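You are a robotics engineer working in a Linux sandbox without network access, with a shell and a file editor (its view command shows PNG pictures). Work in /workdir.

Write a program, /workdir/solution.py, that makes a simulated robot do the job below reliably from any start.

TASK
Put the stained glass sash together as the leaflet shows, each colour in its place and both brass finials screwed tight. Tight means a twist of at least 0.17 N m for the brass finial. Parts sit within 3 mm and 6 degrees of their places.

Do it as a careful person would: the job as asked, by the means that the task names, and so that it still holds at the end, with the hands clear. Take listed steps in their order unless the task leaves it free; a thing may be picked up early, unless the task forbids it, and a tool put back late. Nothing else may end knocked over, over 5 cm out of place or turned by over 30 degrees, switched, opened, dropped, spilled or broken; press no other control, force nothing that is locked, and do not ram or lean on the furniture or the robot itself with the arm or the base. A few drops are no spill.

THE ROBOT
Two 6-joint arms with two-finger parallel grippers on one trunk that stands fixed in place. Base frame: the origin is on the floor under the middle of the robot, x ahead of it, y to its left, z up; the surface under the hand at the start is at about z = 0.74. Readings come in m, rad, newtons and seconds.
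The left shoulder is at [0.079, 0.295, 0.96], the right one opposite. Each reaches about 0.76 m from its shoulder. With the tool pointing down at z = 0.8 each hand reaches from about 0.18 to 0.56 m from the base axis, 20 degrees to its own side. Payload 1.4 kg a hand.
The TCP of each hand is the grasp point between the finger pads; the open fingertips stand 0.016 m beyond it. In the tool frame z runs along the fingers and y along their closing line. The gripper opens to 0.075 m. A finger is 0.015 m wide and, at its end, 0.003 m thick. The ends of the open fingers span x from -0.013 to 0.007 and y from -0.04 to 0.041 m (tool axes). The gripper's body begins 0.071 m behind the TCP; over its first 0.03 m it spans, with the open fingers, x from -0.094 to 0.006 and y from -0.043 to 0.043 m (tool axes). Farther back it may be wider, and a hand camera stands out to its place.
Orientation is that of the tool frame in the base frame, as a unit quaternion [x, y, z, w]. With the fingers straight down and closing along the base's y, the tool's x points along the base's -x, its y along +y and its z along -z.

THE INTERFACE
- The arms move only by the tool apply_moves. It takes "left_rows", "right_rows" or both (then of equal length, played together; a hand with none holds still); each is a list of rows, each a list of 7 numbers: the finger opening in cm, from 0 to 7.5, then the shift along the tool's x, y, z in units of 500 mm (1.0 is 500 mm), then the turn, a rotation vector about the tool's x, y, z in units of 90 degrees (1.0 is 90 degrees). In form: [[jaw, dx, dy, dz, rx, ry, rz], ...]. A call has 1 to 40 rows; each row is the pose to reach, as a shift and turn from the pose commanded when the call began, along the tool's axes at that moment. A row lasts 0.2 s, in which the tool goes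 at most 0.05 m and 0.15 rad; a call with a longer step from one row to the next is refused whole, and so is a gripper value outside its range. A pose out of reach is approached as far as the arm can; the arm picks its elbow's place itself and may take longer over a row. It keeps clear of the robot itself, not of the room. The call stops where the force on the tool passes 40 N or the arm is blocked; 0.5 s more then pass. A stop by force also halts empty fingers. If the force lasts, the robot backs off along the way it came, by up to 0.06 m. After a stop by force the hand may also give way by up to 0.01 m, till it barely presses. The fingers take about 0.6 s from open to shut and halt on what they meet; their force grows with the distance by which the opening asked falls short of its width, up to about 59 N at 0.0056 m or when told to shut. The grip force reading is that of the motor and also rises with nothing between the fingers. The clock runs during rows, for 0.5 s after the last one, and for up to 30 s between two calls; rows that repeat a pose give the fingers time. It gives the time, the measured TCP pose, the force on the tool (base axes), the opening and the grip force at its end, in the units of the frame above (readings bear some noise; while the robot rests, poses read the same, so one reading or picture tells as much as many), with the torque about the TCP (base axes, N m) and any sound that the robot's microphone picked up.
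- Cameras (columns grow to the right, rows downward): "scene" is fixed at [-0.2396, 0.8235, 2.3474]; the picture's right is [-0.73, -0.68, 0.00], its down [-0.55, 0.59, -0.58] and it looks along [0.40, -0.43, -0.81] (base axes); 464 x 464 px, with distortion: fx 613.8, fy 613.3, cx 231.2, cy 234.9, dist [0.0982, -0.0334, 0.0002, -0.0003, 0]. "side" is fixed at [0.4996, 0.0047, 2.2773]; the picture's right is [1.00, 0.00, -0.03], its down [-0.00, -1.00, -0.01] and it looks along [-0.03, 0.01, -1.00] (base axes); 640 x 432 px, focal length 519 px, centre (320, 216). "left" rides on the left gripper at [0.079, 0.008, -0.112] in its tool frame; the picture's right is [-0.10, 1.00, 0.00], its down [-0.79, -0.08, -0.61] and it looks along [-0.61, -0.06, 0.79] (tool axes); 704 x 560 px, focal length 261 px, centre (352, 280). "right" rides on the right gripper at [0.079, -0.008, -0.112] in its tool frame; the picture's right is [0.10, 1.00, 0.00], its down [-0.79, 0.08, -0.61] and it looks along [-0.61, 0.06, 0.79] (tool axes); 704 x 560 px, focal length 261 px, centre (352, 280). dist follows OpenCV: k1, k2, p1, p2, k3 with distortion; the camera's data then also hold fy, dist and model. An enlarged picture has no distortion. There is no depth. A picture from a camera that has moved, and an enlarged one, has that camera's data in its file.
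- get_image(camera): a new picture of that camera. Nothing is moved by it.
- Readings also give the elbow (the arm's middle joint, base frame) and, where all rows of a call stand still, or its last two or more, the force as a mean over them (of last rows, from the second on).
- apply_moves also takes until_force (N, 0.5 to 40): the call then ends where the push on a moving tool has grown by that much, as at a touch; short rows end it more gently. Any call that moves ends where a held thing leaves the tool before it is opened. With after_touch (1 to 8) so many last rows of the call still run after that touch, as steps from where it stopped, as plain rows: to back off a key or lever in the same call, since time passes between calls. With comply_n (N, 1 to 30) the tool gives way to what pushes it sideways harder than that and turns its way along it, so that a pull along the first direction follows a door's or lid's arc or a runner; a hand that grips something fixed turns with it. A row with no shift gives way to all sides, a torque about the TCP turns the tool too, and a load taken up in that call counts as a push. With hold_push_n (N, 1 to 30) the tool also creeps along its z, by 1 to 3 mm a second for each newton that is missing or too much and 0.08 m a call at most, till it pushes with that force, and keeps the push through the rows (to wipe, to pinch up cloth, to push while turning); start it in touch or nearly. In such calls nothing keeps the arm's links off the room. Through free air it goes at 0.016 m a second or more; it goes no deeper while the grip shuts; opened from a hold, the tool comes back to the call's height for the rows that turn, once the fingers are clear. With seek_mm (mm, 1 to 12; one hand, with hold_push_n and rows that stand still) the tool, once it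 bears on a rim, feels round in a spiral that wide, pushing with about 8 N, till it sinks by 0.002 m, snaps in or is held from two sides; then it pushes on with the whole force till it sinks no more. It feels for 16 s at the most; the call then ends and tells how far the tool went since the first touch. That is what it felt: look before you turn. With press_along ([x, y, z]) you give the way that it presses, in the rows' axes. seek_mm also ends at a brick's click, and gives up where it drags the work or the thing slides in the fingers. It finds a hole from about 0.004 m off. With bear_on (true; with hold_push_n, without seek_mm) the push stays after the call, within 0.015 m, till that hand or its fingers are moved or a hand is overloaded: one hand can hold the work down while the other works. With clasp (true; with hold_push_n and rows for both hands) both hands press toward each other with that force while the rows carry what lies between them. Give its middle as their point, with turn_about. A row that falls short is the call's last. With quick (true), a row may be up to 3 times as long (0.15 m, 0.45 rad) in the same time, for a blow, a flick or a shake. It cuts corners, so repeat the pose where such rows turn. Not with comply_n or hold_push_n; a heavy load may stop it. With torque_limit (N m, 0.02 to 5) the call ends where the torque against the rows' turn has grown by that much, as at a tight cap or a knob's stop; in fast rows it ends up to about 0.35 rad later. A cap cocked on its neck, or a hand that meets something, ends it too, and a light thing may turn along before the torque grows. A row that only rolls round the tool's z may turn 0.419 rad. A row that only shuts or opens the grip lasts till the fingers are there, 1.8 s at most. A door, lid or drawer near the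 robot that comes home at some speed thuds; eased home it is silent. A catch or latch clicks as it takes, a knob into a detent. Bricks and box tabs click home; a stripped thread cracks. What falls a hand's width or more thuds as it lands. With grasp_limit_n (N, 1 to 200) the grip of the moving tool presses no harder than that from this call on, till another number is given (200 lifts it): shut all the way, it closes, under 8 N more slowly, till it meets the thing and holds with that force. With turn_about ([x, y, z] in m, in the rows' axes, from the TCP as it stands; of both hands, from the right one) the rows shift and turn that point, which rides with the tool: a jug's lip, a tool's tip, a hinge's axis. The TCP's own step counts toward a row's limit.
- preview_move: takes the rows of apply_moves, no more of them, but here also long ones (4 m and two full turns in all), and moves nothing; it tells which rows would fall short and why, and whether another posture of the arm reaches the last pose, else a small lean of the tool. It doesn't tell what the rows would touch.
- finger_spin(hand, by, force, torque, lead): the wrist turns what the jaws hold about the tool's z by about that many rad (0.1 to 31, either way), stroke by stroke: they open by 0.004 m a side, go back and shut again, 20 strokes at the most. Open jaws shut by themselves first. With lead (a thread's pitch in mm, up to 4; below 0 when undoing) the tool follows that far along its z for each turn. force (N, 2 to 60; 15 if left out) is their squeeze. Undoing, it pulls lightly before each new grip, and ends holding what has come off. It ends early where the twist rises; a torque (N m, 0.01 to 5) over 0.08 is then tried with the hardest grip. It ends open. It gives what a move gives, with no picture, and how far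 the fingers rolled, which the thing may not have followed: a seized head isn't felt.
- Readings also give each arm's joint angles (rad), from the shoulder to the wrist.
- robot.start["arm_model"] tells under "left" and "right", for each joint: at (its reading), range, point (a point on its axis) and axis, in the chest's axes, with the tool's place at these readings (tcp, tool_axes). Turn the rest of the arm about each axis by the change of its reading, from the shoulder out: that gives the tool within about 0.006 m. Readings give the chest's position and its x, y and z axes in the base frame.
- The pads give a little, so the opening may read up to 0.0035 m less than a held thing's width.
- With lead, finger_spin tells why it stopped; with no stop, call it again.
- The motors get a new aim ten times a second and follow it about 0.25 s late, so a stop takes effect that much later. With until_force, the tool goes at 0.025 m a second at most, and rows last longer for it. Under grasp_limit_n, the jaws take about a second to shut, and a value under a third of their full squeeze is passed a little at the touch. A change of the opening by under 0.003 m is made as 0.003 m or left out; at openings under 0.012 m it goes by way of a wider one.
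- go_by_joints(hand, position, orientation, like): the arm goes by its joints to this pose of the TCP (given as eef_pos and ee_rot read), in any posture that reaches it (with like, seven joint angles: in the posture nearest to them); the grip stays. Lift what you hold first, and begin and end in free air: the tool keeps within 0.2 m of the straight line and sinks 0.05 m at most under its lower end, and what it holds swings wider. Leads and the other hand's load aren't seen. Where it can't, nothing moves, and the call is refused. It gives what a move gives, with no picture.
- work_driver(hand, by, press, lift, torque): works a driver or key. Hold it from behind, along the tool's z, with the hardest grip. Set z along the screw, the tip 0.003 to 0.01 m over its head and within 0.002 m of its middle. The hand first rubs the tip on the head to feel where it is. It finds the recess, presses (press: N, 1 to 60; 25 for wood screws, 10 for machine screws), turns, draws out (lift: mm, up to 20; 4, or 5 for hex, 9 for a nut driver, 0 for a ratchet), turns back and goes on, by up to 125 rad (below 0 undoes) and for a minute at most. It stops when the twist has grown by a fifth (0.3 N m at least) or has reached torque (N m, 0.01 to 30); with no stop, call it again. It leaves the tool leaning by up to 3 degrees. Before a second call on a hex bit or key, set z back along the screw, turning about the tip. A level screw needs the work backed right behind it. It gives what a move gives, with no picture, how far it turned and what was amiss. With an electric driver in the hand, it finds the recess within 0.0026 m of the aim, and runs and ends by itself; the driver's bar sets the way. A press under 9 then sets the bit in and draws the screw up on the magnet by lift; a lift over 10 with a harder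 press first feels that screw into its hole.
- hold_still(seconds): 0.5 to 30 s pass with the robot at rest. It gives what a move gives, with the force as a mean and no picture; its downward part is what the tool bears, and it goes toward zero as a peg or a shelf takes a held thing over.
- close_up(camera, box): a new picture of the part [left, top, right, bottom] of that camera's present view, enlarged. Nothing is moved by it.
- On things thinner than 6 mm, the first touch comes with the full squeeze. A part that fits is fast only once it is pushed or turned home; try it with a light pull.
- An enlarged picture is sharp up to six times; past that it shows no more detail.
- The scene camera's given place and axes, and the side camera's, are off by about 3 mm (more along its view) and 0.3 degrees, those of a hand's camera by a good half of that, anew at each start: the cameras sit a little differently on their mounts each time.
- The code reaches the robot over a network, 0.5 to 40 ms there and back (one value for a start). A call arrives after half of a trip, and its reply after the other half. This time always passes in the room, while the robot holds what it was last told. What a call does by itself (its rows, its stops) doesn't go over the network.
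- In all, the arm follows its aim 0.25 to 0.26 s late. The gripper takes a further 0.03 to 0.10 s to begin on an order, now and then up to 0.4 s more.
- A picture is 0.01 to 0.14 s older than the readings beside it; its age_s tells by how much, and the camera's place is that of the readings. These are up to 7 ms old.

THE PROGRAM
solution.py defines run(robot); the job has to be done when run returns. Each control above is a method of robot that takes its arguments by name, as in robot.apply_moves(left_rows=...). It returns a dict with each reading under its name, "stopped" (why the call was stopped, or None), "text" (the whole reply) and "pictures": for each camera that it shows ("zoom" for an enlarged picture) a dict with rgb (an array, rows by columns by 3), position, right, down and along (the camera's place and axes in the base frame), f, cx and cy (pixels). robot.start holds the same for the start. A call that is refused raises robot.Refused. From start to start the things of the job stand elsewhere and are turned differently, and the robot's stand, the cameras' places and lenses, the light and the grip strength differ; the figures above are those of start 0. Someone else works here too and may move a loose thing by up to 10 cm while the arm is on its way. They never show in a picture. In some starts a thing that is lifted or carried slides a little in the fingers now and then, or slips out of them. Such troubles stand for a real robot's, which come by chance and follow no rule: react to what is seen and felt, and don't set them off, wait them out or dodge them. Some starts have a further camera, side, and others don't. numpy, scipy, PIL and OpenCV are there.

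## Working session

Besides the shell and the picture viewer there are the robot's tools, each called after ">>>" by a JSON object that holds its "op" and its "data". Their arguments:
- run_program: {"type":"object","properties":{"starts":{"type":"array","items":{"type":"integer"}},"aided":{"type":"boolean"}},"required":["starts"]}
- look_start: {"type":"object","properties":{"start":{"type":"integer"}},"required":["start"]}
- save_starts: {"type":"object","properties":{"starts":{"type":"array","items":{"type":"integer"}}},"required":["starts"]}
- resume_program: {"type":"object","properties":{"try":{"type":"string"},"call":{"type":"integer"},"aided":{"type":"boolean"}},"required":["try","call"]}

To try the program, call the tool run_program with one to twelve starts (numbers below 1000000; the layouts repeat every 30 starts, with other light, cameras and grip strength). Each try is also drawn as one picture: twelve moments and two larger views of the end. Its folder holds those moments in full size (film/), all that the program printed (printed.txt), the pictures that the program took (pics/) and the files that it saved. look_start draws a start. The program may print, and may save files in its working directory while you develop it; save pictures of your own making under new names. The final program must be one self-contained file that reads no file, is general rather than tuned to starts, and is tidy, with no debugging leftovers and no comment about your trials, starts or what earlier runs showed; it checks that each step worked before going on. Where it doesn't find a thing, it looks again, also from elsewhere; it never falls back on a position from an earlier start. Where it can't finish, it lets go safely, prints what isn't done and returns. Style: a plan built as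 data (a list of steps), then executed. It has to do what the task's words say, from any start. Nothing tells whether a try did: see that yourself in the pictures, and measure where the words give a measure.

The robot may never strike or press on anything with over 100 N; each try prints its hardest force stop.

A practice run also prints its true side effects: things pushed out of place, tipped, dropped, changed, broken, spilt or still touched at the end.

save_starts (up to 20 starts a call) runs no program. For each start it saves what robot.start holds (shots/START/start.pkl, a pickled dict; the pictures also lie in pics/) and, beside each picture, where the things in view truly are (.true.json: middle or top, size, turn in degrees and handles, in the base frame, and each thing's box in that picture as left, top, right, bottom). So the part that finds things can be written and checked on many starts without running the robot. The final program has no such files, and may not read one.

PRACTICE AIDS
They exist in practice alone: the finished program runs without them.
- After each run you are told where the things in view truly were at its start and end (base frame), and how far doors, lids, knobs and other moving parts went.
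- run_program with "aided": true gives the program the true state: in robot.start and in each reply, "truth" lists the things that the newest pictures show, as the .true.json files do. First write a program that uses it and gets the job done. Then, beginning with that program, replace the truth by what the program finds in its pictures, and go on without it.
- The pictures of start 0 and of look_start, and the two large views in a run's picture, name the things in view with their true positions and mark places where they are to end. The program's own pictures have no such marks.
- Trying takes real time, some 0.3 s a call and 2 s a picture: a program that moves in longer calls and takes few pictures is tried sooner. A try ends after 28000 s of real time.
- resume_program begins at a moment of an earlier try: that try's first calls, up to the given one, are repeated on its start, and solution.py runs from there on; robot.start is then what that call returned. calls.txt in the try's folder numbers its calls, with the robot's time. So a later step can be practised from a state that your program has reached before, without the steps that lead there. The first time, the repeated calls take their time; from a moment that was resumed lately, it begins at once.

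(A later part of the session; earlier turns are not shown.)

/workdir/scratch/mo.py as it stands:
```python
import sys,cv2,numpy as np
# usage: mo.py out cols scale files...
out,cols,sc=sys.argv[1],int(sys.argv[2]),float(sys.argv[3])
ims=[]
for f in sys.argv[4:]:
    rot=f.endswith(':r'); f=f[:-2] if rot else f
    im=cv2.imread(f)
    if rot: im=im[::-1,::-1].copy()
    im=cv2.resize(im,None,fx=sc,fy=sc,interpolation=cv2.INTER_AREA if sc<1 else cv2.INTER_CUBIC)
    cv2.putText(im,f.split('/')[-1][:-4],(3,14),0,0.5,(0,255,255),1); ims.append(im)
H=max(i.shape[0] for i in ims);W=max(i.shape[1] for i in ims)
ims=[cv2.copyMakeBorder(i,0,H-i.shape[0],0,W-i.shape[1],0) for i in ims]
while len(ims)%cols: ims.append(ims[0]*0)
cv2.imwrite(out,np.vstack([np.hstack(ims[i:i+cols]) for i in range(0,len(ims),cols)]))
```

>>> {"op": "run_program", "data": {"starts": [300,302,305,307,309,311,314,315,318,322,325,329]}}

```text
start 300: the program ran to its end; ended at 1678 s after 1019 calls; force stops 0; side effects: none; picture: runs/035_start300/film.png
truly, at the start (base frame, m): sash frame middle [0.514, 0.026, 0.837], turned -90.0 degrees; upright bar middle [0.339, 0.453, 0.828], turned -82.0 degrees; upright bar middle [0.408, 0.463, 0.828], turned -82.0 degrees; blue pane middle [0.57, 0.29, 0.778], turned -81.0 degrees; red pane middle [0.584, -0.26, 0.778], turned -108.0 degrees; blue pane middle [0.47, -0.223, 0.778], turned -108.0 degrees; yellow pane middle [0.527, -0.241, 0.778], turned -108.0 degrees; green pane middle [0.689, 0.308, 0.778], turned -81.0 degrees; yellow pane middle [0.629, 0.299, 0.778], turned -81.0 degrees; cross bar middle [0.371, 0.339, 0.747], turned -109.0 degrees; cross bar middle [0.444, 0.11, 0.747], turned -98.0 degrees;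 cross bar middle [0.625, 0.071, 0.747], turned 34.0 degrees; head rail middle [0.359, -0.072, 0.75], turned 94.0 degrees; brass finial middle [0.377, 0.179, 0.752], turned -73.0 degrees; brass finial middle [0.615, -0.045, 0.752], turned -154.0 degrees; mullion block middle [0.374, 0.458, 0.751], turned -82.0 degrees
truly, at the end (base frame, m): sash frame middle [0.346, -0.048, 0.837], turned -90.0 degrees; upright bar middle [0.345, -0.091, 0.831], turned 89.0 degrees; upright bar middle [0.346, -0.004, 0.831], turned 90.0 degrees; blue pane middle [0.347, 0.04, 0.798], turned -90.0 degrees; red pane middle [0.346, -0.048, 0.798], turned -91.0 degrees; blue pane middle [0.344, -0.135, 0.798], turned -90.0 degrees; yellow pane middle [0.344, -0.135, 0.87], turned -90.0 degrees; green pane middle [0.346, -0.048, 0.87], turned -91.0 degrees; yellow pane middle [0.346, 0.039, 0.87], turned -90.0 degrees; cross bar middle [0.347, 0.039, 0.834], turned 90.0 degrees; cross bar middle [0.345, -0.048, 0.834], turned -91.0 degrees; cross bar middle [0.344, -0.135, 0.834], turned 90.0 degrees; head rail middle [0.346, -0.047, 0.913], turned 89.0 degrees; brass finial middle [0.347, 0.088, 0.939], turned 120.0 degrees; brass finial middle [0.345, -0.184, 0.939], turned -110.0 degrees; mullion block middle [0.373, 0.458, 0.751], turned -82.0 degrees
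done 19 of 19 troubles 1 ['557:the right hand was stopped: stopped in row 6 (right hand): t']

start 302: the program ran to its end; ended at 1597 s after 958 calls; force stops 0; side effects: none; picture: runs/035_start302/film.png
truly, at the start (base frame, m): sash frame middle [0.48, 0.05, 0.837], turned -90.0 degrees; upright bar middle [0.376, 0.442, 0.828], turned -82.0 degrees; upright bar middle [0.446, 0.451, 0.828], turned -82.0 degrees; blue pane middle [0.397, 0.333, 0.778], turned -102.0 degrees; red pane middle [0.497, -0.239, 0.778], turned -112.0 degrees; blue pane middle [0.386, -0.194, 0.778], turned -112.0 degrees; yellow pane middle [0.441, -0.217, 0.778], turned -112.0 degrees; green pane middle [0.514, 0.307, 0.778], turned -102.0 degrees; yellow pane middle [0.456, 0.32, 0.778], turned -102.0 degrees; cross bar middle [0.578, 0.001, 0.747], turned -94.0 degrees; cross bar middle [0.556, 0.189, 0.747], turned -66.0 degrees; cross bar middle [0.565, -0.115, 0.747], turned 90.0 degrees; head rail middle [0.298, 0.072, 0.75], turned 101.0 degrees; brass finial middle [0.59, 0.358, 0.752], turned -36.0 degrees; brass finial middle [0.387, -0.037, 0.752], turned -107.0 degrees; pane rack middle [0.441, -0.217, 0.75], turned -112.0 degrees
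truly, at the end (base frame, m): sash frame middle [0.338, 0.015, 0.837], turned -110.0 degrees; upright bar middle [0.323, -0.027, 0.831], turned 70.0 degrees; upright bar middle [0.353, 0.056, 0.831], turned 70.0 degrees; blue pane middle [0.369, 0.097, 0.798], turned 70.0 degrees; red pane middle [0.338, 0.015, 0.798], turned -110.0 degrees; blue pane middle [0.308, -0.068, 0.798], turned -110.0 degrees; yellow pane middle [0.308, -0.067, 0.87], turned -110.0 degrees; green pane middle [0.339, 0.014, 0.87], turned 70.0 degrees; yellow pane middle [0.369, 0.097, 0.87], turned 70.0 degrees; cross bar middle [0.309, -0.067, 0.834], turned -110.0 degrees; cross bar middle [0.368, 0.097, 0.834], turned -110.0 degrees; cross bar middle [0.338, 0.015, 0.834], turned 70.0 degrees; head rail middle [0.339, 0.014, 0.913], turned 70.0 degrees; brass finial middle [0.385, 0.142, 0.939], turned 179.0 degrees; brass finial middle [0.291, -0.113, 0.939], turned -57.0 degrees; mullion block middle [0.411, 0.446, 0.751], turned -83.0 degrees
done 19 of 19 troubles 1 ["45:the right hand can't reach that far"]

start 305: the program ran to its end; ended at 1666 s after 980 calls; force stops 0; side effects: none; picture: runs/035_start305/film.png
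truly, at the start (base frame, m): sash frame middle [0.514, 0.012, 0.837], turned -82.0 degrees; upright bar middle [0.415, 0.455, 0.828], turned -87.0 degrees; upright bar middle [0.485, 0.459, 0.828], turned -87.0 degrees; blue pane middle [0.516, 0.297, 0.778], turned -80.0 degrees; red pane middle [0.571, -0.259, 0.778], turned -92.0 degrees; blue pane middle [0.451, -0.255, 0.778], turned -92.0 degrees; yellow pane middle [0.511, -0.257, 0.778], turned -92.0 degrees; green pane middle [0.635, 0.317, 0.778], turned -80.0 degrees; yellow pane middle [0.576, 0.307, 0.778], turned -80.0 degrees; cross bar middle [0.414, 0.032, 0.747], turned 81.0 degrees; cross bar middle [0.656, 0.133, 0.747], turned -7.0 degrees; cross bar middle [0.398, -0.107, 0.747], turned -71.0 degrees; head rail middle [0.319, 0.003, 0.75], turned -100.0 degrees; brass finial middle [0.32, 0.341, 0.752], turned -21.0 degrees; brass finial middle [0.381, -0.227, 0.752], turned -126.0 degrees; mullion block middle [0.45, 0.457, 0.751], turned -87.0 degrees
truly, at the end (base frame, m): sash frame middle [0.329, 0.002, 0.837], turned -91.0 degrees; upright bar middle [0.328, -0.042, 0.831], turned 89.0 degrees; upright bar middle [0.33, 0.046, 0.831], turned 89.0 degrees; blue pane middle [0.331, 0.09, 0.798], turned -91.0 degrees; red pane middle [0.329, 0.002, 0.798], turned -91.0 degrees; blue pane middle [0.327, -0.086, 0.798], turned -91.0 degrees; yellow pane middle [0.327, -0.085, 0.87], turned -91.0 degrees; green pane middle [0.328, 0.002, 0.87], turned -91.0 degrees; yellow pane middle [0.331, 0.089, 0.87], turned -92.0 degrees; cross bar middle [0.331, 0.09, 0.834], turned 89.0 degrees; cross bar middle [0.329, 0.002, 0.834], turned -92.0 degrees; cross bar middle [0.327, -0.086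, 0.834], turned 89.0 degrees; head rail middle [0.329, 0.002, 0.913], turned -91.0 degrees; brass finial middle [0.332, 0.138, 0.939], turned 99.0 degrees; brass finial middle [0.326, -0.134, 0.939], turned -86.0 degrees; mullion block middle [0.449, 0.457, 0.751], turned -87.0 degrees
done 19 of 19 troubles 0 []

start 307: the program ran to its end; ended at 1582 s after 912 calls; force stops 0; side effects: none; picture: runs/035_start307/film.png
truly, at the start (base frame, m): sash frame middle [0.476, 0.027, 0.837], turned -87.0 degrees; upright bar middle [0.454, 0.458, 0.828], turned -88.0 degrees; upright bar middle [0.524, 0.46, 0.828], turned -88.0 degrees; blue pane middle [0.407, 0.268, 0.778], turned -85.0 degrees; red pane middle [0.512, -0.219, 0.778], turned -73.0 degrees; blue pane middle [0.398, -0.255, 0.778], turned -73.0 degrees; yellow pane middle [0.455, -0.237, 0.778], turned -73.0 degrees; green pane middle [0.527, 0.278, 0.778], turned -85.0 degrees; yellow pane middle [0.467, 0.273, 0.778], turned -85.0 degrees; cross bar middle [0.658, 0.094, 0.747], turned -159.0 degrees; cross bar middle [0.382, 0.156, 0.747], turned -63.0 degrees; cross bar middle [0.564, 0.142, 0.747], turned -88.0 degrees; head rail middle [0.277, -0.164, 0.75], turned 101.0 degrees; brass finial middle [0.297, 0.482, 0.752], turned 168.0 degrees; brass finial middle [0.362, 0.012, 0.752], turned -32.0 degrees; pane rack middle [0.455, -0.237, 0.75], turned -73.0 degrees
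truly, at the end (base frame, m): sash frame middle [0.348, 0.001, 0.837], turned -70.0 degrees; upright bar middle [0.362, -0.04, 0.831], turned 110.0 degrees; upright bar middle [0.333, 0.042, 0.831], turned 110.0 degrees; blue pane middle [0.318, 0.084, 0.798], turned -70.0 degrees; red pane middle [0.348, 0.002, 0.798], turned -70.0 degrees; blue pane middle [0.376, -0.082, 0.798], turned -70.0 degrees; yellow pane middle [0.377, -0.081, 0.87], turned -70.0 degrees; green pane middle [0.347, 0.0, 0.87], turned 109.0 degrees; yellow pane middle [0.319, 0.084, 0.87], turned 109.0 degrees; cross bar middle [0.318, 0.084, 0.834], turned 109.0 degrees; cross bar middle [0.347, 0.001, 0.834], turned -71.0 degrees; cross bar middle [0.376, -0.082, 0.834], turned -70.0 degrees; head rail middle [0.347, 0.001, 0.913], turned 109.0 degrees; brass finial middle [0.393, -0.127, 0.939], turned -179.0 degrees; brass finial middle [0.302, 0.129, 0.939], turned -134.0 degrees; mullion block middle [0.488, 0.459, 0.751], turned -88.0 degrees
done 19 of 19 troubles 1 ["717:the finial isn't where it was"]

start 309: the program ran to its end; ended at 1876 s after 1026 calls; force stops 0; side effects: none; picture: runs/035_start309/film.png
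truly, at the start (base frame, m): sash frame middle [0.564, 0.254, 0.837], turned 1.0 degrees; upright bar middle [0.343, 0.518, 0.828], turned -92.0 degrees; upright bar middle [0.413, 0.516, 0.828], turned -92.0 degrees; blue pane middle [0.439, 0.391, 0.778], turned -89.0 degrees; red pane middle [0.652, -0.137, 0.778], turned -88.0 degrees; blue pane middle [0.532, -0.141, 0.778], turned -88.0 degrees; yellow pane middle [0.592, -0.139, 0.778], turned -88.0 degrees; green pane middle [0.559, 0.393, 0.778], turned -89.0 degrees; yellow pane middle [0.499, 0.392, 0.778], turned -89.0 degrees; cross bar middle [0.341, 0.354, 0.747], turned 100.0 degrees; cross bar middle [0.62, 0.045, 0.747], turned 63.0 degrees; cross bar middle [0.265, -0.063, 0.747], turned 47.0 degrees; head rail middle [0.43, 0.021, 0.75], turned -80.0 degrees; brass finial middle [0.404, 0.593, 0.752], turned 60.0 degrees; brass finial middle [0.255, 0.2, 0.752], turned 85.0 degrees; mullion block middle [0.378, 0.517, 0.751], turned -92.0 degrees
truly, at the end (base frame, m): sash frame middle [0.335, -0.009, 0.837], turned 89.0 degrees; upright bar middle [0.336, 0.035, 0.831], turned 89.0 degrees; upright bar middle [0.333, -0.053, 0.831], turned 89.0 degrees; blue pane middle [0.337, 0.079, 0.798], turned 89.0 degrees; red pane middle [0.334, -0.009, 0.798], turned -91.0 degrees; blue pane middle [0.332, -0.097, 0.798], turned -91.0 degrees; yellow pane middle [0.333, -0.097, 0.87], turned -91.0 degrees; green pane middle [0.335, -0.01, 0.87], turned 89.0 degrees; yellow pane middle [0.336, 0.079, 0.87], turned 88.0 degrees; cross bar middle [0.336, 0.079, 0.834], turned -92.0 degrees; cross bar middle [0.332, -0.096, 0.834], turned 89.0 degrees; cross bar middle [0.334, -0.01, 0.834],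 turned 89.0 degrees; head rail middle [0.335, -0.009, 0.913], turned -91.0 degrees; brass finial middle [0.332, -0.145, 0.939], turned -68.0 degrees; brass finial middle [0.338, 0.127, 0.939], turned 125.0 degrees; mullion block middle [0.377, 0.517, 0.751], turned -92.0 degrees
done 19 of 19 troubles 1 ['124:there is no free way for the frame']

start 311: the program ran to its end; ended at 1364 s after 810 calls; force stops 0; side effects: or head is still touched; picture: runs/035_start311/film.png
truly, at the start (base frame, m): sash frame middle [0.492, -0.096, 0.837], turned -80.0 degrees; upright bar middle [0.344, 0.315, 0.828], turned -98.0 degrees; upright bar middle [0.413, 0.305, 0.828], turned -98.0 degrees; blue pane middle [0.491, 0.176, 0.778], turned -88.0 degrees; red pane middle [0.559, -0.406, 0.778], turned -86.0 degrees; blue pane middle [0.44, -0.415, 0.778], turned -86.0 degrees; yellow pane middle [0.5, -0.41, 0.778], turned -86.0 degrees; green pane middle [0.611, 0.181, 0.778], turned -88.0 degrees; yellow pane middle [0.551, 0.179, 0.778], turned -88.0 degrees; cross bar middle [0.695, -0.09, 0.747], turned -102.0 degrees; cross bar middle [0.386, 0.012, 0.747], turned 87.0 degrees; cross bar middle [0.613, -0.091, 0.747], turned -55.0 degrees; head rail middle [0.338, -0.36, 0.75], turned 76.0 degrees; brass finial middle [0.415, 0.149, 0.752], turned 135.0 degrees; brass finial middle [0.64, -0.268, 0.752], turned -73.0 degrees; mullion block middle [0.379, 0.31, 0.751], turned -98.0 degrees
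truly, at the end (base frame, m): sash frame middle [0.303, -0.018, 0.837], turned -58.0 degrees; upright bar middle [0.281, 0.019, 0.831], turned 121.0 degrees; upright bar middle [0.326, -0.056, 0.831], turned 122.0 degrees; blue pane middle [0.258, 0.057, 0.798], turned -58.0 degrees; red pane middle [0.303, -0.018, 0.798], turned 122.0 degrees; blue pane middle [0.349, -0.093, 0.798], turned 122.0 degrees; yellow pane middle [0.349, -0.093, 0.87], turned 122.0 degrees; green pane middle [0.304, -0.019, 0.87], turned -58.0 degrees; yellow pane middle [0.258, 0.055, 0.87], turned -58.0 degrees; cross bar middle [0.349, -0.093, 0.834], turned -58.0 degrees; cross bar middle [0.258, 0.056, 0.834], turned 122.0 degrees; cross bar middle [0.303, -0.018, 0.834], turned 121.0 degrees; head rail middle [0.304, -0.019, 0.913], turned -58.0 degrees; brass finial middle [0.318, 0.49, 0.752], turned -20.0 degrees; brass finial middle [0.375, -0.134, 0.94], turned 128.0 degrees; pane rack middle [0.493, -0.411, 0.75], turned -86.0 degrees
done 15 of 19 troubles 5 ['Trouble("the fingers didn\'t close on the finial")']

start 314: the program ran to its end; ended at 1954 s after 1105 calls; force stops 0; side effects: none; picture: runs/035_start314/film.png
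truly, at the start (base frame, m): sash frame middle [0.567, 0.036, 0.837], turned -76.0 degrees; upright bar middle [0.362, 0.41, 0.828], turned -69.0 degrees; upright bar middle [0.428, 0.435, 0.828], turned -69.0 degrees; blue pane middle [0.52, 0.306, 0.778], turned -84.0 degrees; red pane middle [0.564, -0.227, 0.778], turned -76.0 degrees; blue pane middle [0.447, -0.257, 0.778], turned -76.0 degrees; yellow pane middle [0.506, -0.242, 0.778], turned -76.0 degrees; green pane middle [0.639, 0.32, 0.778], turned -84.0 degrees; yellow pane middle [0.58, 0.313, 0.778], turned -84.0 degrees; cross bar middle [0.431, -0.026, 0.747], turned -77.0 degrees; cross bar middle [0.32, -0.228, 0.747], turned -171.0 degrees; cross bar middle [0.445, 0.13, 0.747], turned 105.0 degrees; head rail middle [0.286, 0.306, 0.75], turned 90.0 degrees; brass finial middle [0.518, 0.457, 0.752], turned 107.0 degrees; brass finial middle [0.372, -0.335, 0.752], turned 46.0 degrees; mullion block middle [0.395, 0.423, 0.751], turned -69.0 degrees
truly, at the end (base frame, m): sash frame middle [0.339, 0.003, 0.837], turned -91.0 degrees; upright bar middle [0.338, -0.041, 0.831], turned -91.0 degrees; upright bar middle [0.34, 0.046, 0.831], turned 89.0 degrees; blue pane middle [0.34, 0.091, 0.798], turned -91.0 degrees; red pane middle [0.339, 0.002, 0.798], turned 89.0 degrees; blue pane middle [0.337, -0.085, 0.798], turned 89.0 degrees; yellow pane middle [0.337, -0.084, 0.87], turned 89.0 degrees; green pane middle [0.339, 0.003, 0.87], turned -91.0 degrees; yellow pane middle [0.341, 0.091, 0.87], turned -90.0 degrees; cross bar middle [0.339, 0.002, 0.834], turned -91.0 degrees; cross bar middle [0.337, -0.085, 0.834], turned -91.0 degrees; cross bar middle [0.34, 0.09, 0.834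], turned 90.0 degrees; head rail middle [0.338, 0.003, 0.913], turned 89.0 degrees; brass finial middle [0.341, 0.139, 0.939], turned 112.0 degrees; brass finial middle [0.337, -0.133, 0.939], turned -128.0 degrees; mullion block middle [0.395, 0.423, 0.751], turned -69.0 degrees
done 19 of 19 troubles 1 ["619:the yellow pane doesn't go in"]

start 315: the program ran to its end; ended at 1646 s after 1007 calls; force stops 0; side effects: none; picture: runs/035_start315/film.png
truly, at the start (base frame, m): sash frame middle [0.661, 0.074, 0.837], turned -166.0 degrees; upright bar middle [0.51, 0.373, 0.828], turned -120.0 degrees; upright bar middle [0.571, 0.338, 0.828], turned -120.0 degrees; blue pane middle [0.471, 0.23, 0.778], turned -99.0 degrees; red pane middle [0.595, -0.309, 0.778], turned -112.0 degrees; blue pane middle [0.484, -0.265, 0.778], turned -112.0 degrees; yellow pane middle [0.54, -0.287, 0.778], turned -112.0 degrees; green pane middle [0.589, 0.212, 0.778], turned -99.0 degrees; yellow pane middle [0.53, 0.221, 0.778], turned -99.0 degrees; cross bar middle [0.479, -0.158, 0.747], turned 133.0 degrees; cross bar middle [0.346, 0.173, 0.747], turned 62.0 degrees; cross bar middle [0.714, -0.057, 0.747], turned -91.0 degrees; head rail middle [0.336, -0.041, 0.75], turned -96.0 degrees; brass finial middle [0.393, 0.271, 0.752], turned 111.0 degrees; brass finial middle [0.548, -0.13, 0.752], turned -109.0 degrees; mullion block middle [0.541, 0.356, 0.751], turned -120.0 degrees
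truly, at the end (base frame, m): sash frame middle [0.383, -0.053, 0.837], turned -91.0 degrees; upright bar middle [0.383, -0.009, 0.831], turned 89.0 degrees; upright bar middle [0.382, -0.096, 0.831], turned 89.0 degrees; blue pane middle [0.383, 0.035, 0.798], turned -91.0 degrees; red pane middle [0.383, -0.053, 0.798], turned -91.0 degrees; blue pane middle [0.381, -0.141, 0.798], turned -90.0 degrees; yellow pane middle [0.381, -0.139, 0.87], turned -91.0 degrees; green pane middle [0.383, -0.053, 0.87], turned -91.0 degrees; yellow pane middle [0.384, 0.035, 0.87], turned -91.0 degrees; cross bar middle [0.381, -0.141, 0.834], turned -91.0 degrees; cross bar middle [0.384, 0.035, 0.834], turned 89.0 degrees; cross bar middle [0.383, -0.053, 0.834], turned 90.0 degrees; head rail middle [0.382, -0.052, 0.913], turned -91.0 degrees; brass finial middle [0.385, 0.084, 0.939], turned 146.0 degrees; brass finial middle [0.381, -0.189, 0.94], turned 79.0 degrees
done 19 of 19 troubles 1 ["365:the cross bar isn't where it was"]

start 318: the program ran to its end; ended at 1646 s after 960 calls; force stops 0; side effects: none; picture: runs/035_start318/film.png
truly, at the start (base frame, m): sash frame middle [0.505, 0.145, 0.837], turned 155.0 degrees; upright bar middle [0.446, 0.438, 0.828], turned -108.0 degrees; upright bar middle [0.513, 0.416, 0.828], turned -108.0 degrees; blue pane middle [0.489, 0.317, 0.778], turned -91.0 degrees; red pane middle [0.402, -0.248, 0.778], turned -108.0 degrees; blue pane middle [0.288, -0.211, 0.778], turned -108.0 degrees; yellow pane middle [0.345, -0.229, 0.778], turned -108.0 degrees; green pane middle [0.609, 0.314, 0.778], turned -91.0 degrees; yellow pane middle [0.549, 0.316, 0.778], turned -91.0 degrees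; cross bar middle [0.514, 0.001, 0.747], turned -4.0 degrees; cross bar middle [0.29, 0.292, 0.747], turned -129.0 degrees; cross bar middle [0.48, -0.105, 0.747], turned 25.0 degrees; head rail middle [0.286, 0.029, 0.75], turned -91.0 degrees; brass finial middle [0.398, 0.323, 0.752], turned -152.0 degrees; brass finial middle [0.582, -0.076, 0.752], turned 107.0 degrees; pane rack middle [0.345, -0.229, 0.75], turned -108.0 degrees
truly, at the end (base frame, m): sash frame middle [0.378, 0.037, 0.837], turned 89.0 degrees; upright bar middle [0.378, 0.081, 0.831], turned 90.0 degrees; upright bar middle [0.377, -0.007, 0.831], turned 91.0 degrees; blue pane middle [0.378, 0.124, 0.798], turned 89.0 degrees; red pane middle [0.377, 0.038, 0.798], turned -91.0 degrees; blue pane middle [0.377, -0.05, 0.798], turned -90.0 degrees; yellow pane middle [0.377, -0.051, 0.87], turned -91.0 degrees; green pane middle [0.378, 0.038, 0.87], turned 89.0 degrees; yellow pane middle [0.378, 0.124, 0.87], turned 89.0 degrees; cross bar middle [0.377, -0.05, 0.834], turned 90.0 degrees; cross bar middle [0.378, 0.125, 0.834], turned 90.0 degrees; cross bar middle [0.378, 0.037, 0.834], turned 89.0 degrees; head rail middle [0.378, 0.038, 0.913], turned -91.0 degrees; brass finial middle [0.379, 0.173, 0.939], turned 150.0 degrees; brass finial middle [0.376, -0.099, 0.939], turned -165.0 degrees; mullion block middle [0.479, 0.427, 0.751], turned -108.0 degrees
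done 19 of 19 troubles 0 []

start 322: the program ran to its end; ended at 829 s after 514 calls; force stops 0; side effects: none; picture: runs/035_start322/film.png
truly, at the start (base frame, m): sash frame middle [0.603, -0.065, 0.837], turned -6.0 degrees; upright bar middle [0.439, 0.362, 0.828], turned -86.0 degrees; upright bar middle [0.509, 0.367, 0.828], turned -86.0 degrees; blue pane middle [0.411, 0.234, 0.778], turned -109.0 degrees; red pane middle [0.471, -0.27, 0.778], turned -72.0 degrees; blue pane middle [0.357, -0.307, 0.778], turned -72.0 degrees; yellow pane middle [0.414, -0.289, 0.778], turned -72.0 degrees; green pane middle [0.525, 0.195, 0.778], turned -109.0 degrees; yellow pane middle [0.468, 0.215, 0.778], turned -109.0 degrees; cross bar middle [0.262, 0.317, 0.747], turned 96.0 degrees; cross bar middle [0.6, 0.088, 0.747], turned -116.0 degrees; cross bar middle [0.502, -0.152, 0.747], turned -11.0 degrees; head rail middle [0.346, -0.046, 0.75], turned 107.0 degrees; brass finial middle [0.273, 0.241, 0.752], turned 114.0 degrees; brass finial middle [0.337, -0.392, 0.752], turned 88.0 degrees; mullion block middle [0.474, 0.364, 0.751], turned -86.0 degrees
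truly, at the end (base frame, m): sash frame middle [0.368, -0.022, 0.837], turned -90.0 degrees; upright bar middle [0.368, -0.066, 0.831], turned 90.0 degrees; upright bar middle [0.368, 0.022, 0.831], turned 90.0 degrees; blue pane middle [0.368, 0.066, 0.798], turned -90.0 degrees; red pane middle [0.368, -0.022, 0.798], turned 90.0 degrees; blue pane middle [0.368, -0.11, 0.798], turned 90.0 degrees; yellow pane middle [0.367, -0.109, 0.87], turned 90.0 degrees; green pane middle [0.368, -0.021, 0.87], turned 90.0 degrees; yellow pane middle [0.368, 0.065, 0.87], turned 89.0 degrees; cross bar middle [0.369, -0.022, 0.834], turned -91.0 degrees; cross bar middle [0.369, 0.066, 0.834], turned -90.0 degrees; cross bar middle [0.367, -0.11, 0.834], turned 89.0 degrees; head rail middle [0.58, -0.53, 0.75], turned 62.0 degrees; brass finial middle [0.273, 0.241, 0.752], turned 114.0 degrees; brass finial middle [0.337, -0.392, 0.752], turned 88.0 degrees; pane rack middle [0.413, -0.289, 0.75], turned -72.0 degrees
done 13 of 19 troubles 3 ['Lost("the head rail isn\'t where it was")']

start 325: the program ran to its end; ended at 1930 s after 1174 calls; force stops 0; side effects: none; picture: runs/035_start325/film.png
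truly, at the start (base frame, m): sash frame middle [0.593, 0.028, 0.837], turned -67.0 degrees; upright bar middle [0.385, 0.441, 0.828], turned -106.0 degrees; upright bar middle [0.452, 0.422, 0.828], turned -106.0 degrees; blue pane middle [0.412, 0.313, 0.778], turned -93.0 degrees; red pane middle [0.57, -0.294, 0.778], turned -122.0 degrees; blue pane middle [0.468, -0.231, 0.778], turned -122.0 degrees; yellow pane middle [0.519, -0.262, 0.778], turned -122.0 degrees; green pane middle [0.532, 0.307, 0.778], turned -93.0 degrees; yellow pane middle [0.472, 0.31, 0.778], turned -93.0 degrees; cross bar middle [0.435, 0.11, 0.747], turned 0.0 degrees; cross bar middle [0.33, 0.192, 0.747], turned 3.0 degrees; cross bar middle [0.443, -0.093, 0.747], turned 79.0 degrees; head rail middle [0.318, -0.076, 0.75], turned -90.0 degrees; brass finial middle [0.646, 0.403, 0.752], turned 8.0 degrees; brass finial middle [0.384, -0.185, 0.752], turned -169.0 degrees; pane rack middle [0.472, 0.31, 0.75], turned -93.0 degrees
truly, at the end (base frame, m): sash frame middle [0.325, -0.007, 0.837], turned -91.0 degrees; upright bar middle [0.326, 0.037, 0.831], turned 89.0 degrees; upright bar middle [0.324, -0.051, 0.831], turned 89.0 degrees; blue pane middle [0.327, 0.081, 0.798], turned 89.0 degrees; red pane middle [0.325, -0.006, 0.798], turned -91.0 degrees; blue pane middle [0.324, -0.094, 0.798], turned -92.0 degrees; yellow pane middle [0.322, -0.095, 0.87], turned -91.0 degrees; green pane middle [0.325, -0.007, 0.87], turned 89.0 degrees; yellow pane middle [0.327, 0.08, 0.87], turned 89.0 degrees; cross bar middle [0.323, -0.094, 0.834], turned 88.0 degrees; cross bar middle [0.327, 0.081, 0.834], turned -91.0 degrees; cross bar middle [0.325, -0.007, 0.834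], turned 89.0 degrees; head rail middle [0.325, -0.007, 0.913], turned -91.0 degrees; brass finial middle [0.328, 0.129, 0.939], turned 102.0 degrees; brass finial middle [0.322, -0.143, 0.939], turned -138.0 degrees; mullion block middle [0.418, 0.432, 0.751], turned -106.0 degrees
done 19 of 19 troubles 4 ['991:the left hand was stopped: stopped in row 1 (left hand): the']

start 329: the program ran to its end; ended at 1599 s after 930 calls; force stops 0; side effects: none; picture: runs/035_start329/film.png
truly, at the start (base frame, m): sash frame middle [0.482, 0.037, 0.837], turned -91.0 degrees; upright bar middle [0.486, 0.397, 0.828], turned -60.0 degrees; upright bar middle [0.547, 0.431, 0.828], turned -60.0 degrees; blue pane middle [0.407, 0.278, 0.778], turned -94.0 degrees; red pane middle [0.569, -0.255, 0.778], turned -88.0 degrees; blue pane middle [0.449, -0.259, 0.778], turned -88.0 degrees; yellow pane middle [0.509, -0.257, 0.778], turned -88.0 degrees; green pane middle [0.526, 0.27, 0.778], turned -94.0 degrees; yellow pane middle [0.466, 0.274, 0.778], turned -94.0 degrees; cross bar middle [0.381, 0.094, 0.747], turned -175.0 degrees; cross bar middle [0.282, 0.125, 0.747], turned 78.0 degrees; cross bar middle [0.603, -0.114, 0.747], turned -132.0 degrees; head rail middle [0.379, -0.179, 0.75], turned 88.0 degrees; brass finial middle [0.334, 0.249, 0.752], turned 100.0 degrees; brass finial middle [0.403, -0.383, 0.752], turned -56.0 degrees; pane rack middle [0.509, -0.257, 0.75], turned -88.0 degrees
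truly, at the end (base frame, m): sash frame middle [0.376, 0.002, 0.837], turned -91.0 degrees; upright bar middle [0.376, -0.041, 0.831], turned -91.0 degrees; upright bar middle [0.377, 0.047, 0.831], turned -90.0 degrees; blue pane middle [0.377, 0.09, 0.798], turned -91.0 degrees; red pane middle [0.377, 0.003, 0.798], turned -91.0 degrees; blue pane middle [0.376, -0.085, 0.798], turned -91.0 degrees; yellow pane middle [0.375, -0.084, 0.87], turned 90.0 degrees; green pane middle [0.377, 0.003, 0.87], turned 90.0 degrees; yellow pane middle [0.378, 0.09, 0.87], turned 89.0 degrees; cross bar middle [0.376, -0.086, 0.834], turned -91.0 degrees; cross bar middle [0.377, 0.091, 0.834], turned 89.0 degrees; cross bar middle [0.376, 0.002, 0.834], turned -90.0 degrees; head rail middle [0.376, 0.002, 0.913], turned 90.0 degrees; brass finial middle [0.378, 0.139, 0.939], turned -179.0 degrees; brass finial middle [0.375, -0.134, 0.939], turned -153.0 degrees; mullion block middle [0.517, 0.414, 0.751], turned -61.0 degrees
done 19 of 19 troubles 0 []
```

```bash
cd /workdir
echo == 311; sed -n '/TASK 14/,$p' runs/035_start311/log.txt | grep "^\[" | cut -c1-175 | tail -75
```

```text
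== 311
[632 972s w1756]   look r finial 0.33/0.32/0.29/0.32/0.04/0.10/0.06 d[ 0.  -0.3 -0.1 -0.3 -0.   0. ]
[637 978s w1760]   settle 4 [ 1.64 -0.56 -3.62] -> [ 1.22 -0.44 -3.19] [ 0.08 -0.23 -0.09]
[638 978s w1761]   width 23.9 force 54
[643 992s w1788]   look rl finial 0.49 d[-2.1 -0.1 -0.5  0.   1.6 -0. ]; frame 0.63 d[ 0.3  0.3 -0.1  0.  -0.  -0.1]
[647 1000s w1800]   settle 4 [ -0.59   4.82 -20.78] -> [-0.41  0.29  6.04] [ 0.46 -0.57 -0.01]
[649 1000s w1801]   look rl finial 0.37 d[ 0.1  0.   0.2  0.1 -0.4  0. ]; frame 0.28 d[-0.3 -0.3  0.  -0.   0.   0. ]
[653 1004s w1806]   settle 4 [-0.89 -0.03  2.09] -> [-0.75  0.98 -0.85] [-0.15 -0.05  0.08]
[657 1006s w1813]   look rl finial 0.37 d[ 0.2  0.  -0.   0.1 -0.1 -0. ]; frame -1.00 d[ 0.1  0.5 -0.   0.   0.   0.1]
[657 1006s w1813]   enter True (1.5 -0.0 6.8) (-1.0 -1.3 6.6) (1.1 0.4 6.0) (-1.0 -0.8 10.1) (0.7 0.5 4.0) (-0.0 -0.3 -0.1) [ 0.  -0.1  0.1]
[657 1006s w1813]   lower True  [ 0.  -0.1  0.1]
[662 1011s w1820]   look rl finial 0.43 d[-0.1 -0.1 -0.2 -0.1 -0.5  0.1]
[662 1011s w1820] TASK 15 tighten the finial at -136 mm
[667 1027s w1835]   look rl finial 0.46 d[-0.   0.   0.  -0.2  0.3  0.1]; frame 0.61 d[ 0.4 -0.2  0.   0.   0.  -0.1]
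[669 1030s w1837]   settle 1 [-3.66 -2.07  1.78] -> [-0.02  0.68  1.71] [ 0.46 -0.4   0.03]
[672 1042s w1866]   twist 25 False h 5.7 off [   1.5    0.8    2.3 -155.4]
[675 1046s w1871]   look rl finial 0.41 d[ 0.  -0.1 -0.4 -0.1  0.1 -0.1]; frame 0.62 d[-0.3 -0.2 -0.  -0.   0.   0. ]
[676 1048s w1873]   settle 1 [-2.33 -0.47  0.53] -> [-0.95 -0.19  0.36] [-0.14  0.18  0.04]
[679 1061s w1903]   twist 25 False h 5.3 off [   2.2   -0.2    1.2 -154.9]
[682 1064s w1911]   look rl finial 0.38 d[ 0.  -0.1 -0.6 -0.   0.1 -0.1]; frame 0.60 d[-0.3 -0.7  0.  -0.   0.  -0. ]
[685 1068s w1913]   settle 3 [-1.45  1.9  -0.33] -> [-0.84 -0.36 -1.36] [-0.19  0.41 -0.22]
[688 1077s w1935]   twist 25 False h 4.8 off [   1.9    0.2   -0.1 -155. ]
[691 1081s w1941]   look rl finial 0.41 d[-0.1 -0.1 -0.6  0.   0.  -0.1]; frame 0.61 d[-0.1 -0.2 -0.   0.   0.  -0.1]
[692 1083s w1943]   settle 1 [-0.8   1.98 -0.55] -> [-0.2   0.86 -0.39] [ 0.05 -0.06  0.06]
[695 1095s w1970]   twist 25 False h 4.2 off [   1.    -0.6    0.  -155.1]
[698 1098s w1977]   look rl finial 0.37 d[ 0.1 -0.1 -0.1  0.1  0.  -0. ]; frame 0.60 d[ 1.   0.8 -0.  -0.  -0.  -0.1]
[700 1101s w1979]   settle 2 [-2.34  1.71 -0.1 ] -> [-0.01  0.3  -0.62] [-0.16  0.16  0.19]
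[703 1114s w2006]   twist 25 False h 4.1 off [   1.5    0.8    0.4 -155.3]
[706 1117s w2015]   look rl finial 0.38 d[-0.1 -0.2 -0.6  0.1 -0.  -0. ]; frame 0.61 d[ 0.   0.1 -0.   0.  -0.   0. ]
[707 1119s w2016]   settle 1 [-0.82  0.61 -0.26] -> [ 0.4   0.27 -0.2 ] [-0.07  0.13  0.1 ]
[710 1131s w2041]   twist 25 False h 3.5 off [   1.7    1.1    1.3 -155.2]
[713 1135s w2049]   look rl finial 0.36 d[-0.   0.  -0.6  0.   0.  -0. ]; frame 0.62 d[-0.  -0.2 -0.   0.  -0.  -0.1]
[714 1137s w2050]   settle 1 [-0.86  2.    0.9 ] -> [-0.43  0.68  1.17] [-0.03 -0.08 -0.04]
[717 1152s w2089]   twist 25 False h 2.9 off [   1.9    0.7    1.3 -155.1]
[720 1155s w2098]   look rl finial 0.37 d[ 0.1 -0.  -0.7  0.   0.1  0. ]; frame 0.61 d[-0.3 -0.3 -0.   0.  -0.   0.1]
[720 1155s w2098]   settle 0 [-0.62  0.33  0.84] -> [-0.62  0.33  0.84] [-0.04 -0.28  0.33]
[723 1169s w2131]   twist 25 False h 2.2 off [   2.1    1.     0.1 -155. ]
[726 1173s w2141]   look rl finial 0.37 d[ 0.   0.2 -0.4  0.   0.1 -0. ]; frame 0.60 d[-0.1 -0.2 -0.   0.  -0.  -0. ]
[728 1176s w2142]   settle 2 [-0.59  2.25 -0.18] -> [ 0.27  0.44 -0.4 ] [ 0.07  0.26 -0.07]
[731 1189s w2184]   twist 25 False h 1.8 off [   0.1    2.     0.4 -155.7]
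[734 1193s w2195]   look rl finial 0.33 d[ 0.1  0.1 -0.6  0.1  0.1 -0. ]; frame 0.50 d[ 0.3 -0.5 -0.  -0.  -0.   0.2]
[736 1196s w2198]   settle 2 [ 0.38  1.92 -1.11] -> [0.58 0.34 0.19] [-0.11 -0.16  0.03]
[738 1198s w2206]    ! apply_moves stopped in row 4 (right hand): the torque grew by the amount asked; the commanded pose is now the measured one
[739 1199s w2208]   twist 25 True h 1.2 off [ 1.2  1.3 -0.3 10.9]
[742 1200s w2213]   look rl finial 0.32 d[-0.   0.2 -0.4  0.1  0.1 -0. ]; frame 0.47 d[-1.3 -0.8  0.  -0.   0.  -0. ]
[745 1203s w2220]   settle 3 [ 0.45  1.15 -0.8 ] -> [ 0.56  0.63 -0.43] [ 0.18 -0.16 -0.36]
[749 1222s w2280]   twist 45 False h 0.8 off [ 0.3  0.6 -0.1 54.7]
[752 1224s w2297]   LOST rl finial 0.38/0.26/0.14/0.15/0.14/0.12/0.10/0.06/0.07 d[ 0.  0. -0.  0.  0.  0.]; frame 0.03/0.05/0.03/0.05/0.05/0.05/0.05/0.05/0.05 d[0. 0. 0. 0. 0.
[752 1224s w2297] ### Couldn't tighten the finial at -136 mm yet: the frame isn't where it was.
[752 1224s w2297]     at tighten > screw > locate
[759 1243s w2342]   LOST lr frame 0.00/0.02/0.02/0.01 d[0. 0. 0. 0. 0. 0.]
[762 1260s w2355]  overview left hand 0.59 ['frame']
[764 1269s w2371]  overview right hand 0.31 ['frame']
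[766 1271s w2373]  overview left hand 0.67 ['frame']
[767 1271s w2388]   prove frame False [ 44. -68.] 0/0/0/0/0/0/0/13/40/1/1/8/14/4
[768 1271s w2391]   prove frame False [ 47. -68.] 0/0/0/0/0/0/0/8/34/1/0/7/18/4
[770 1283s w2395]  overview right hand 0.46 ['frame']
[771 1283s w2408]   prove frame True [34.  0.] 64/72/58/66/64/60/73/48/55/63/63/64/62/39 [337.5   -7.21 837.5 ] [-0.  0.  1.]
[775 1300s w2418]   look rl finial 0.49 d[-0.6  0.7  0.5 -0.2 -0.3  0. ]; frame 0.63 d[ 0.3 -0.5  0.   0.   0.   0.1]
[776 1302s w2420]   settle 0 [ 0.2   0.12 -0.88] -> [ 0.2   0.12 -0.88] [ 0.1  -0.19 -0.17]
[778 1309s w2443]    ! apply_moves stopped in row 16 (right hand): the torque grew by the amount asked; the commanded pose is now the measured one
[779 1310s w2445]   twist 45 True h 0.1 off [-0.6  0.1 -1.5 17.5]
[782 1311s w2449]   look rl finial 0.33 d[ 0.1 -0.3  0.1 -0.1  0.  -0. ]; frame 0.61 d[ 0.1 -0.3  0.   0.   0.   0.1]
[786 1315s w2458]   settle 4 [-1.5   0.65  2.54] -> [-0.84  0.49  1.59] [-0.1   0.21  0.31]
[787 1316s w2461] ### Couldn't tighten the finial at -136 mm yet: the fingers didn't close on the finial.
[787 1316s w2461]     at tighten > screw > twist
[795 1332s w2486]   look rl finial 0.46/0.45/0.46/0.24/0.15/0.12/0.21/0.13/0.13 d[-1.  -0.8  0.8  1.5  1.2  1.2]; frame 0.01/0.05/0.04/0.46/0.04/0.02/0.02/0.01/0.02 d[ 5.1 37.
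[800 1346s w2503]   settle 4 [ 1.78 -2.26 -0.69] -> [ 1.02 -1.08 -0.48] [ 0.02 -0.21 -0.46]
[801 1347s w2507] ### Couldn't tighten the finial at -136 mm yet: the fingers didn't close on the finial.
[801 1347s w2507]     at tighten > screw > twist
[808 1360s w2525]   look rl finial 0.43 d[ 1.2  1.  -0.5 -0.8 -1.   0.1]; frame 0.60 d[-5.9  0.3  0.   0.   0.  -0.9]
[809 1363s w2527]   settle 0 [ 0.44 -0.12  1.54] -> [ 0.44 -0.12  1.54] [ 0.3  -0.73  0.16]
[810 1364s w2529] ### Couldn't tighten the finial at -136 mm yet: the fingers didn't close on the finial.
[810 1364s w2529]     at tighten > screw > twist
[810 1364s w2529] Traceback (most recent call last):
[810 1364s w2529] END 15 {'go_by_joints': [4, 3.3999999999999995, 0], 'apply_moves': [563, 1552.6900000000007, 3484], 'get_image': [28, 25.259999999999994, 0], 'close_up': [21
```

```bash
cd /workdir; echo == 322; sed -n '/TASK 13/,$p' runs/035_start322/log.txt | grep "^\[" | cut -c1-175 | tail -30;  echo == 315; grep "twist\|TASK 1[4-8]" runs/035_start315/log.txt | cut -c1-110
```

```text
== 322
[471 749s w1362] ### Couldn't set in the head rail at 0 mm yet: the head rail isn't where it was.
[471 749s w1362]     at install > transfer > take > locate
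[474 755s w1372]   LOST lr head rail 0.00/0.01/0.00/0.01 d[0. 0. 0. 0. 0. 0.]
[476 764s w1381]  overview left hand 0.64 ['head rail']
[477 764s w1386]   prove head rail True [ 59. -53.] 69 [ 594.37 -532.16  750.  ] [-0. -0.  1.]
[477 764s w1387] site (37,-2,-270) bad 0 0s heaR~
[477 764s w1387] CARRY head rail to (52,-46,63)
[477 764s w1387] take head rail right hand grasp [ -3.   5.  42.  79. 136. -17.] rough at [ 59.4 -53.2  75. ]
[479 769s w1390]   look r head rail 0.72 d[-0.2  0.9  0.  -0.  -0.   0. ]
[481 771s w1392]   look r head rail 0.68 d[ 0.5  0.1  0.  -0.   0.   0.1]
[483 772s w1394]   settle 1 [-1.77  0.71 -2.01] -> [-0.35 -0.09 -0.85] [-0.07  0.04  0.23]
[484 773s w1394]   width 0.0 force 43
[493 790s w1412]   LOST r head rail 0.01/0.01/0.01/0.01 d[0. 0. 0. 0. 0. 0.]
[493 790s w1412] ### Couldn't set in the head rail at 0 mm yet: the head rail isn't where it was.
[493 790s w1412]     at install > fetch > prepare > carry > set_down > locate
[497 800s w1430]   LOST lr head rail 0.01/0.01/0.01/0.01 d[0. 0. 0. 0. 0. 0.]
[499 806s w1439]  overview left hand 0.64 ['head rail']
[500 806s w1442]   prove head rail True [ 59. -53.] 71 [ 588.38 -528.39  750.  ] [0. 0. 1.]
[500 806s w1443] site (37,-2,-270) bad 0 0s heaR~
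[500 806s w1443] CARRY head rail to (53,-47,-117)
[500 806s w1443] take head rail right hand grasp [   3.   -5.   42. -143.   82.   32.] rough at [ 58.8 -52.8  75. ]
[502 811s w1445]   look r head rail 0.72 d[ 0.3 -0.2  0.   0.   0.   0. ]
[504 812s w1447]   look r head rail 0.65 d[ 0.  0.  0.  0.  0. -0.]
[505 813s w1448]   settle 0 [ 1.    0.14 -0.37] -> [ 1.    0.14 -0.37] [-0.17 -0.25 -0.04]
[506 814s w1448]   width 0.0 force 43
[514 829s w1460]   LOST r head rail 0.01/0.01/0.01/0.01 d[0. 0. 0. 0. 0. 0.]
[514 829s w1460] ### Couldn't set in the head rail at 0 mm yet: the head rail isn't where it was.
[514 829s w1460]     at install > fetch > prepare > carry > set_down > locate
[514 829s w1460] Traceback (most recent call last):
[514 829s w1460] END 13 {'go_by_joints': [2, 1.38, 0], 'apply_moves': [343, 753.2000000000004, 2280], 'get_image': [26, 21.510000000000005, 0], 'close_up': [143, 139.979999999
== 315
[717 1066s w2041] TASK 14 put on the finial at -136 mm
[751 1115s w2117] TASK 15 tighten the finial at -136 mm
[763 1146s w2163]   twist 25 False h 5.7 off [   1.2   -1.1    0.8 -160. ]
[771 1164s w2197]   twist 25 False h 5.2 off [   2.8   -0.1    1.2 -160.3]
[778 1183s w2235]   twist 25 False h 4.6 off [   2.4   -0.5    1.2 -160.4]
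[785 1202s w2273]   twist 25 False h 4.1 off [   3.4    0.3    1.3 -160.5]
[792 1220s w2309]   twist 25 False h 3.5 off [   3.5    0.9    0.1 -160.2]
[799 1237s w2339]   twist 25 False h 2.9 off [   3.     1.     0.6 -160.1]
[806 1255s w2376]   twist 25 False h 2.4 off [   2.8    0.5    0.2 -160.1]
[813 1273s w2413]   twist 25 False h 1.8 off [   3.4    1.2    0.2 -160.5]
[820 1292s w2455]   twist 25 False h 1.2 off [   3.     0.1    0.6 -160.1]
[828 1306s w2485]   twist 25 False h 0.8 off [ 1.1 -0.2 -0.4 79.5]
[835 1319s w2520]   twist 45 True h 0.5 off [-1.7  1.2  0.6 23.7]
[843 1331s w2554]   twist 45 True h 0.4 off [-0.3  1.3  0.5 14.5]
[844 1333s w2558] TASK 16 put on the finial at 136 mm
[875 1374s w2619] TASK 17 tighten the finial at 136 mm
[886 1403s w2658]   twist 25 False h 5.6 off [   3.2    0.3    2.  -160.2]
[894 1419s w2687]   twist 25 False h 5.2 off [   2.7    0.1    0.5 -160.3]
[901 1434s w2714]   twist 25 False h 4.6 off [   2.9    0.5    0.9 -160.2]
[908 1449s w2741]   twist 25 False h 4.2 off [   2.7    0.3    0.9 -160.4]
[916 1465s w2769]   twist 25 False h 3.6 off [   2.3    1.1    0.1 -160. ]
[922 1479s w2792]   twist 25 False h 3.1 off [   2.5    0.2    0.4 -160.2]
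[928 1494s w2819]   twist 25 False h 2.5 off [   2.6    0.3    0.1 -160.1]
[934 1509s w2847]   twist 25 False h 2.0 off [   3.7    1.     0.5 -160.1]
[940 1524s w2875]   twist 25 False h 1.4 off [   2.8    0.4    0.9 -160.2]
[947 1536s w2895]   twist 25 False h 0.9 off [ 1.4 -0.8  1.5 99.4]
[954 1551s w2925]   twist 45 False h 0.5 off [ 1.1  0.1  1.4 55.1]
[962 1567s w2960]   twist 45 False h 0.3 off [ 0.6 -0.   0.2 54.5]
[972 1584s w2990]   twist 45 False h 0.1 off [ 0.4 -0.8 -0.9 54.4]
[979 1601s w3031]   twist 45 False h 0.1 off [ 0.2 -1.   1.3 54.6]
[986 1619s w3074]   twist 45 False h -0.2 off [ 0.7 -0.4  0.6 54.4]
[995 1630s w3095]   twist 45 True h -0.3 off [-0.3 -0.2  0.8  6.6]
[1003 1636s w3106]   twist 45 True h -0.3 off [ 0.8 -0.4 -0.8  0.5]
[1004 1638s w3108] TASK 18 put the racks back and clear the hands
```

```bash
cd /workdir; grep -n "head rail" runs/035_start322/log.txt | head -8 | cut -c1-170; sed -n '484,496p' runs/035_start322/calls.txt | cut -c1-200; ls runs/035_start322/film runs/035_start311/film | tr '\n' ' '; ls runs/035_start311/*.jpg | tr '\n' ' '; python scratch/mo.py /tmp/m.png 3 0.7 runs/035_start311/o0752_0.jpg runs/035_start311/o0752_1.jpg runs/035_start311/v0770.jpg runs/035_start311/film/1[01]* runs/035_start322/film/11*
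```

```text
2:[3 3s w3]  overview left hand 0.00 ['frame', 'rack', 'rack', 'block', 'head rail', 'cross bar', 'cross bar', 'cross bar', 'finial', 'finial']
5:[11 3s w171]   prove head rail True [37. -5.] 70
42:[70 127s w382] CARRY head rail to (50,-50,-109)
43:[70 127s w382] take head rail right hand grasp [  -1.    0.   22. -180.    0.    0.]  at [35.2 -4.6 75. ]
44:[72 134s w391]   look r head rail 0.68/0.70/0.69 d[ 0.2  0.1 -0.  -0.  -0.  -0.1]
45:[74 136s w394]   look r head rail 0.67 d[-0.2 -0.4 -0.  -0.  -0.  -0.1]
48:[79 146s w410]   look r head rail 0.69 d[-0.2  0.1  0.2  0.  -0.3  0.1]
49:[85 152s w416]   look r head rail 0.73 d[ 0.1  0.5  0.  -0.  -0.   0. ]
484 773.3 s apply_moves
485 774.0 s apply_moves
486 778.7 s apply_moves
487 783.2 s apply_moves
488 785.0 s apply_moves
489 786.9 s apply_moves
490 787.6 s apply_moves
491 788.4 s apply_moves
492 789.9 s apply_moves
493 789.9 s get_image
494 798.1 s apply_moves
495 799.7 s apply_moves
496 799.7 s close_up
runs/035_start311/film: 00_0s.png 01_46s.png 02_101s.png 03_154s.png 04_242s.png 05_340s.png 06_426s.png 07_594s.png 08_821s.png 09_1021s.png 10_1195s.png 11_1364s.png  runs/035_start322/film: 00_0s.png 01_34s.png 02_58s.png 03_100s.png 04_146s.png 05_193s.png 06_248s.png 07_308s.png 08_390s.png 09_538s.png 10_676s.png 11_829s.png runs/035_start311/o0046_0.jpg runs/035_start311/o0052_0.jpg runs/035_start311/o0052_1.jpg runs/035_start311/o0752_0.jpg runs/035_start311/o0752_1.jpg runs/035_start311/o0759_0.jpg runs/035_start311/o0759_1.jpg runs/035_start311/p0055.jpg runs/035_start311/p0767.jpg runs/035_start311/p0768.jpg runs/035_start311/p0771.jpg runs/035_start311/v0003.jpg runs/035_start311/v0024.jpg runs/035_start311/v0032.jpg runs/035_start311/v0034.jpg runs/035_start311/v0036.jpg runs/035_start311/v0038.jpg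 runs/035_start311/v0040.jpg runs/035_start311/v0042.jpg runs/035_start311/v0054.jpg runs/035_start311/v0762.jpg runs/035_start311/v0764.jpg runs/035_start311/v0766.jpg runs/035_start311/v0770.jpg 
```

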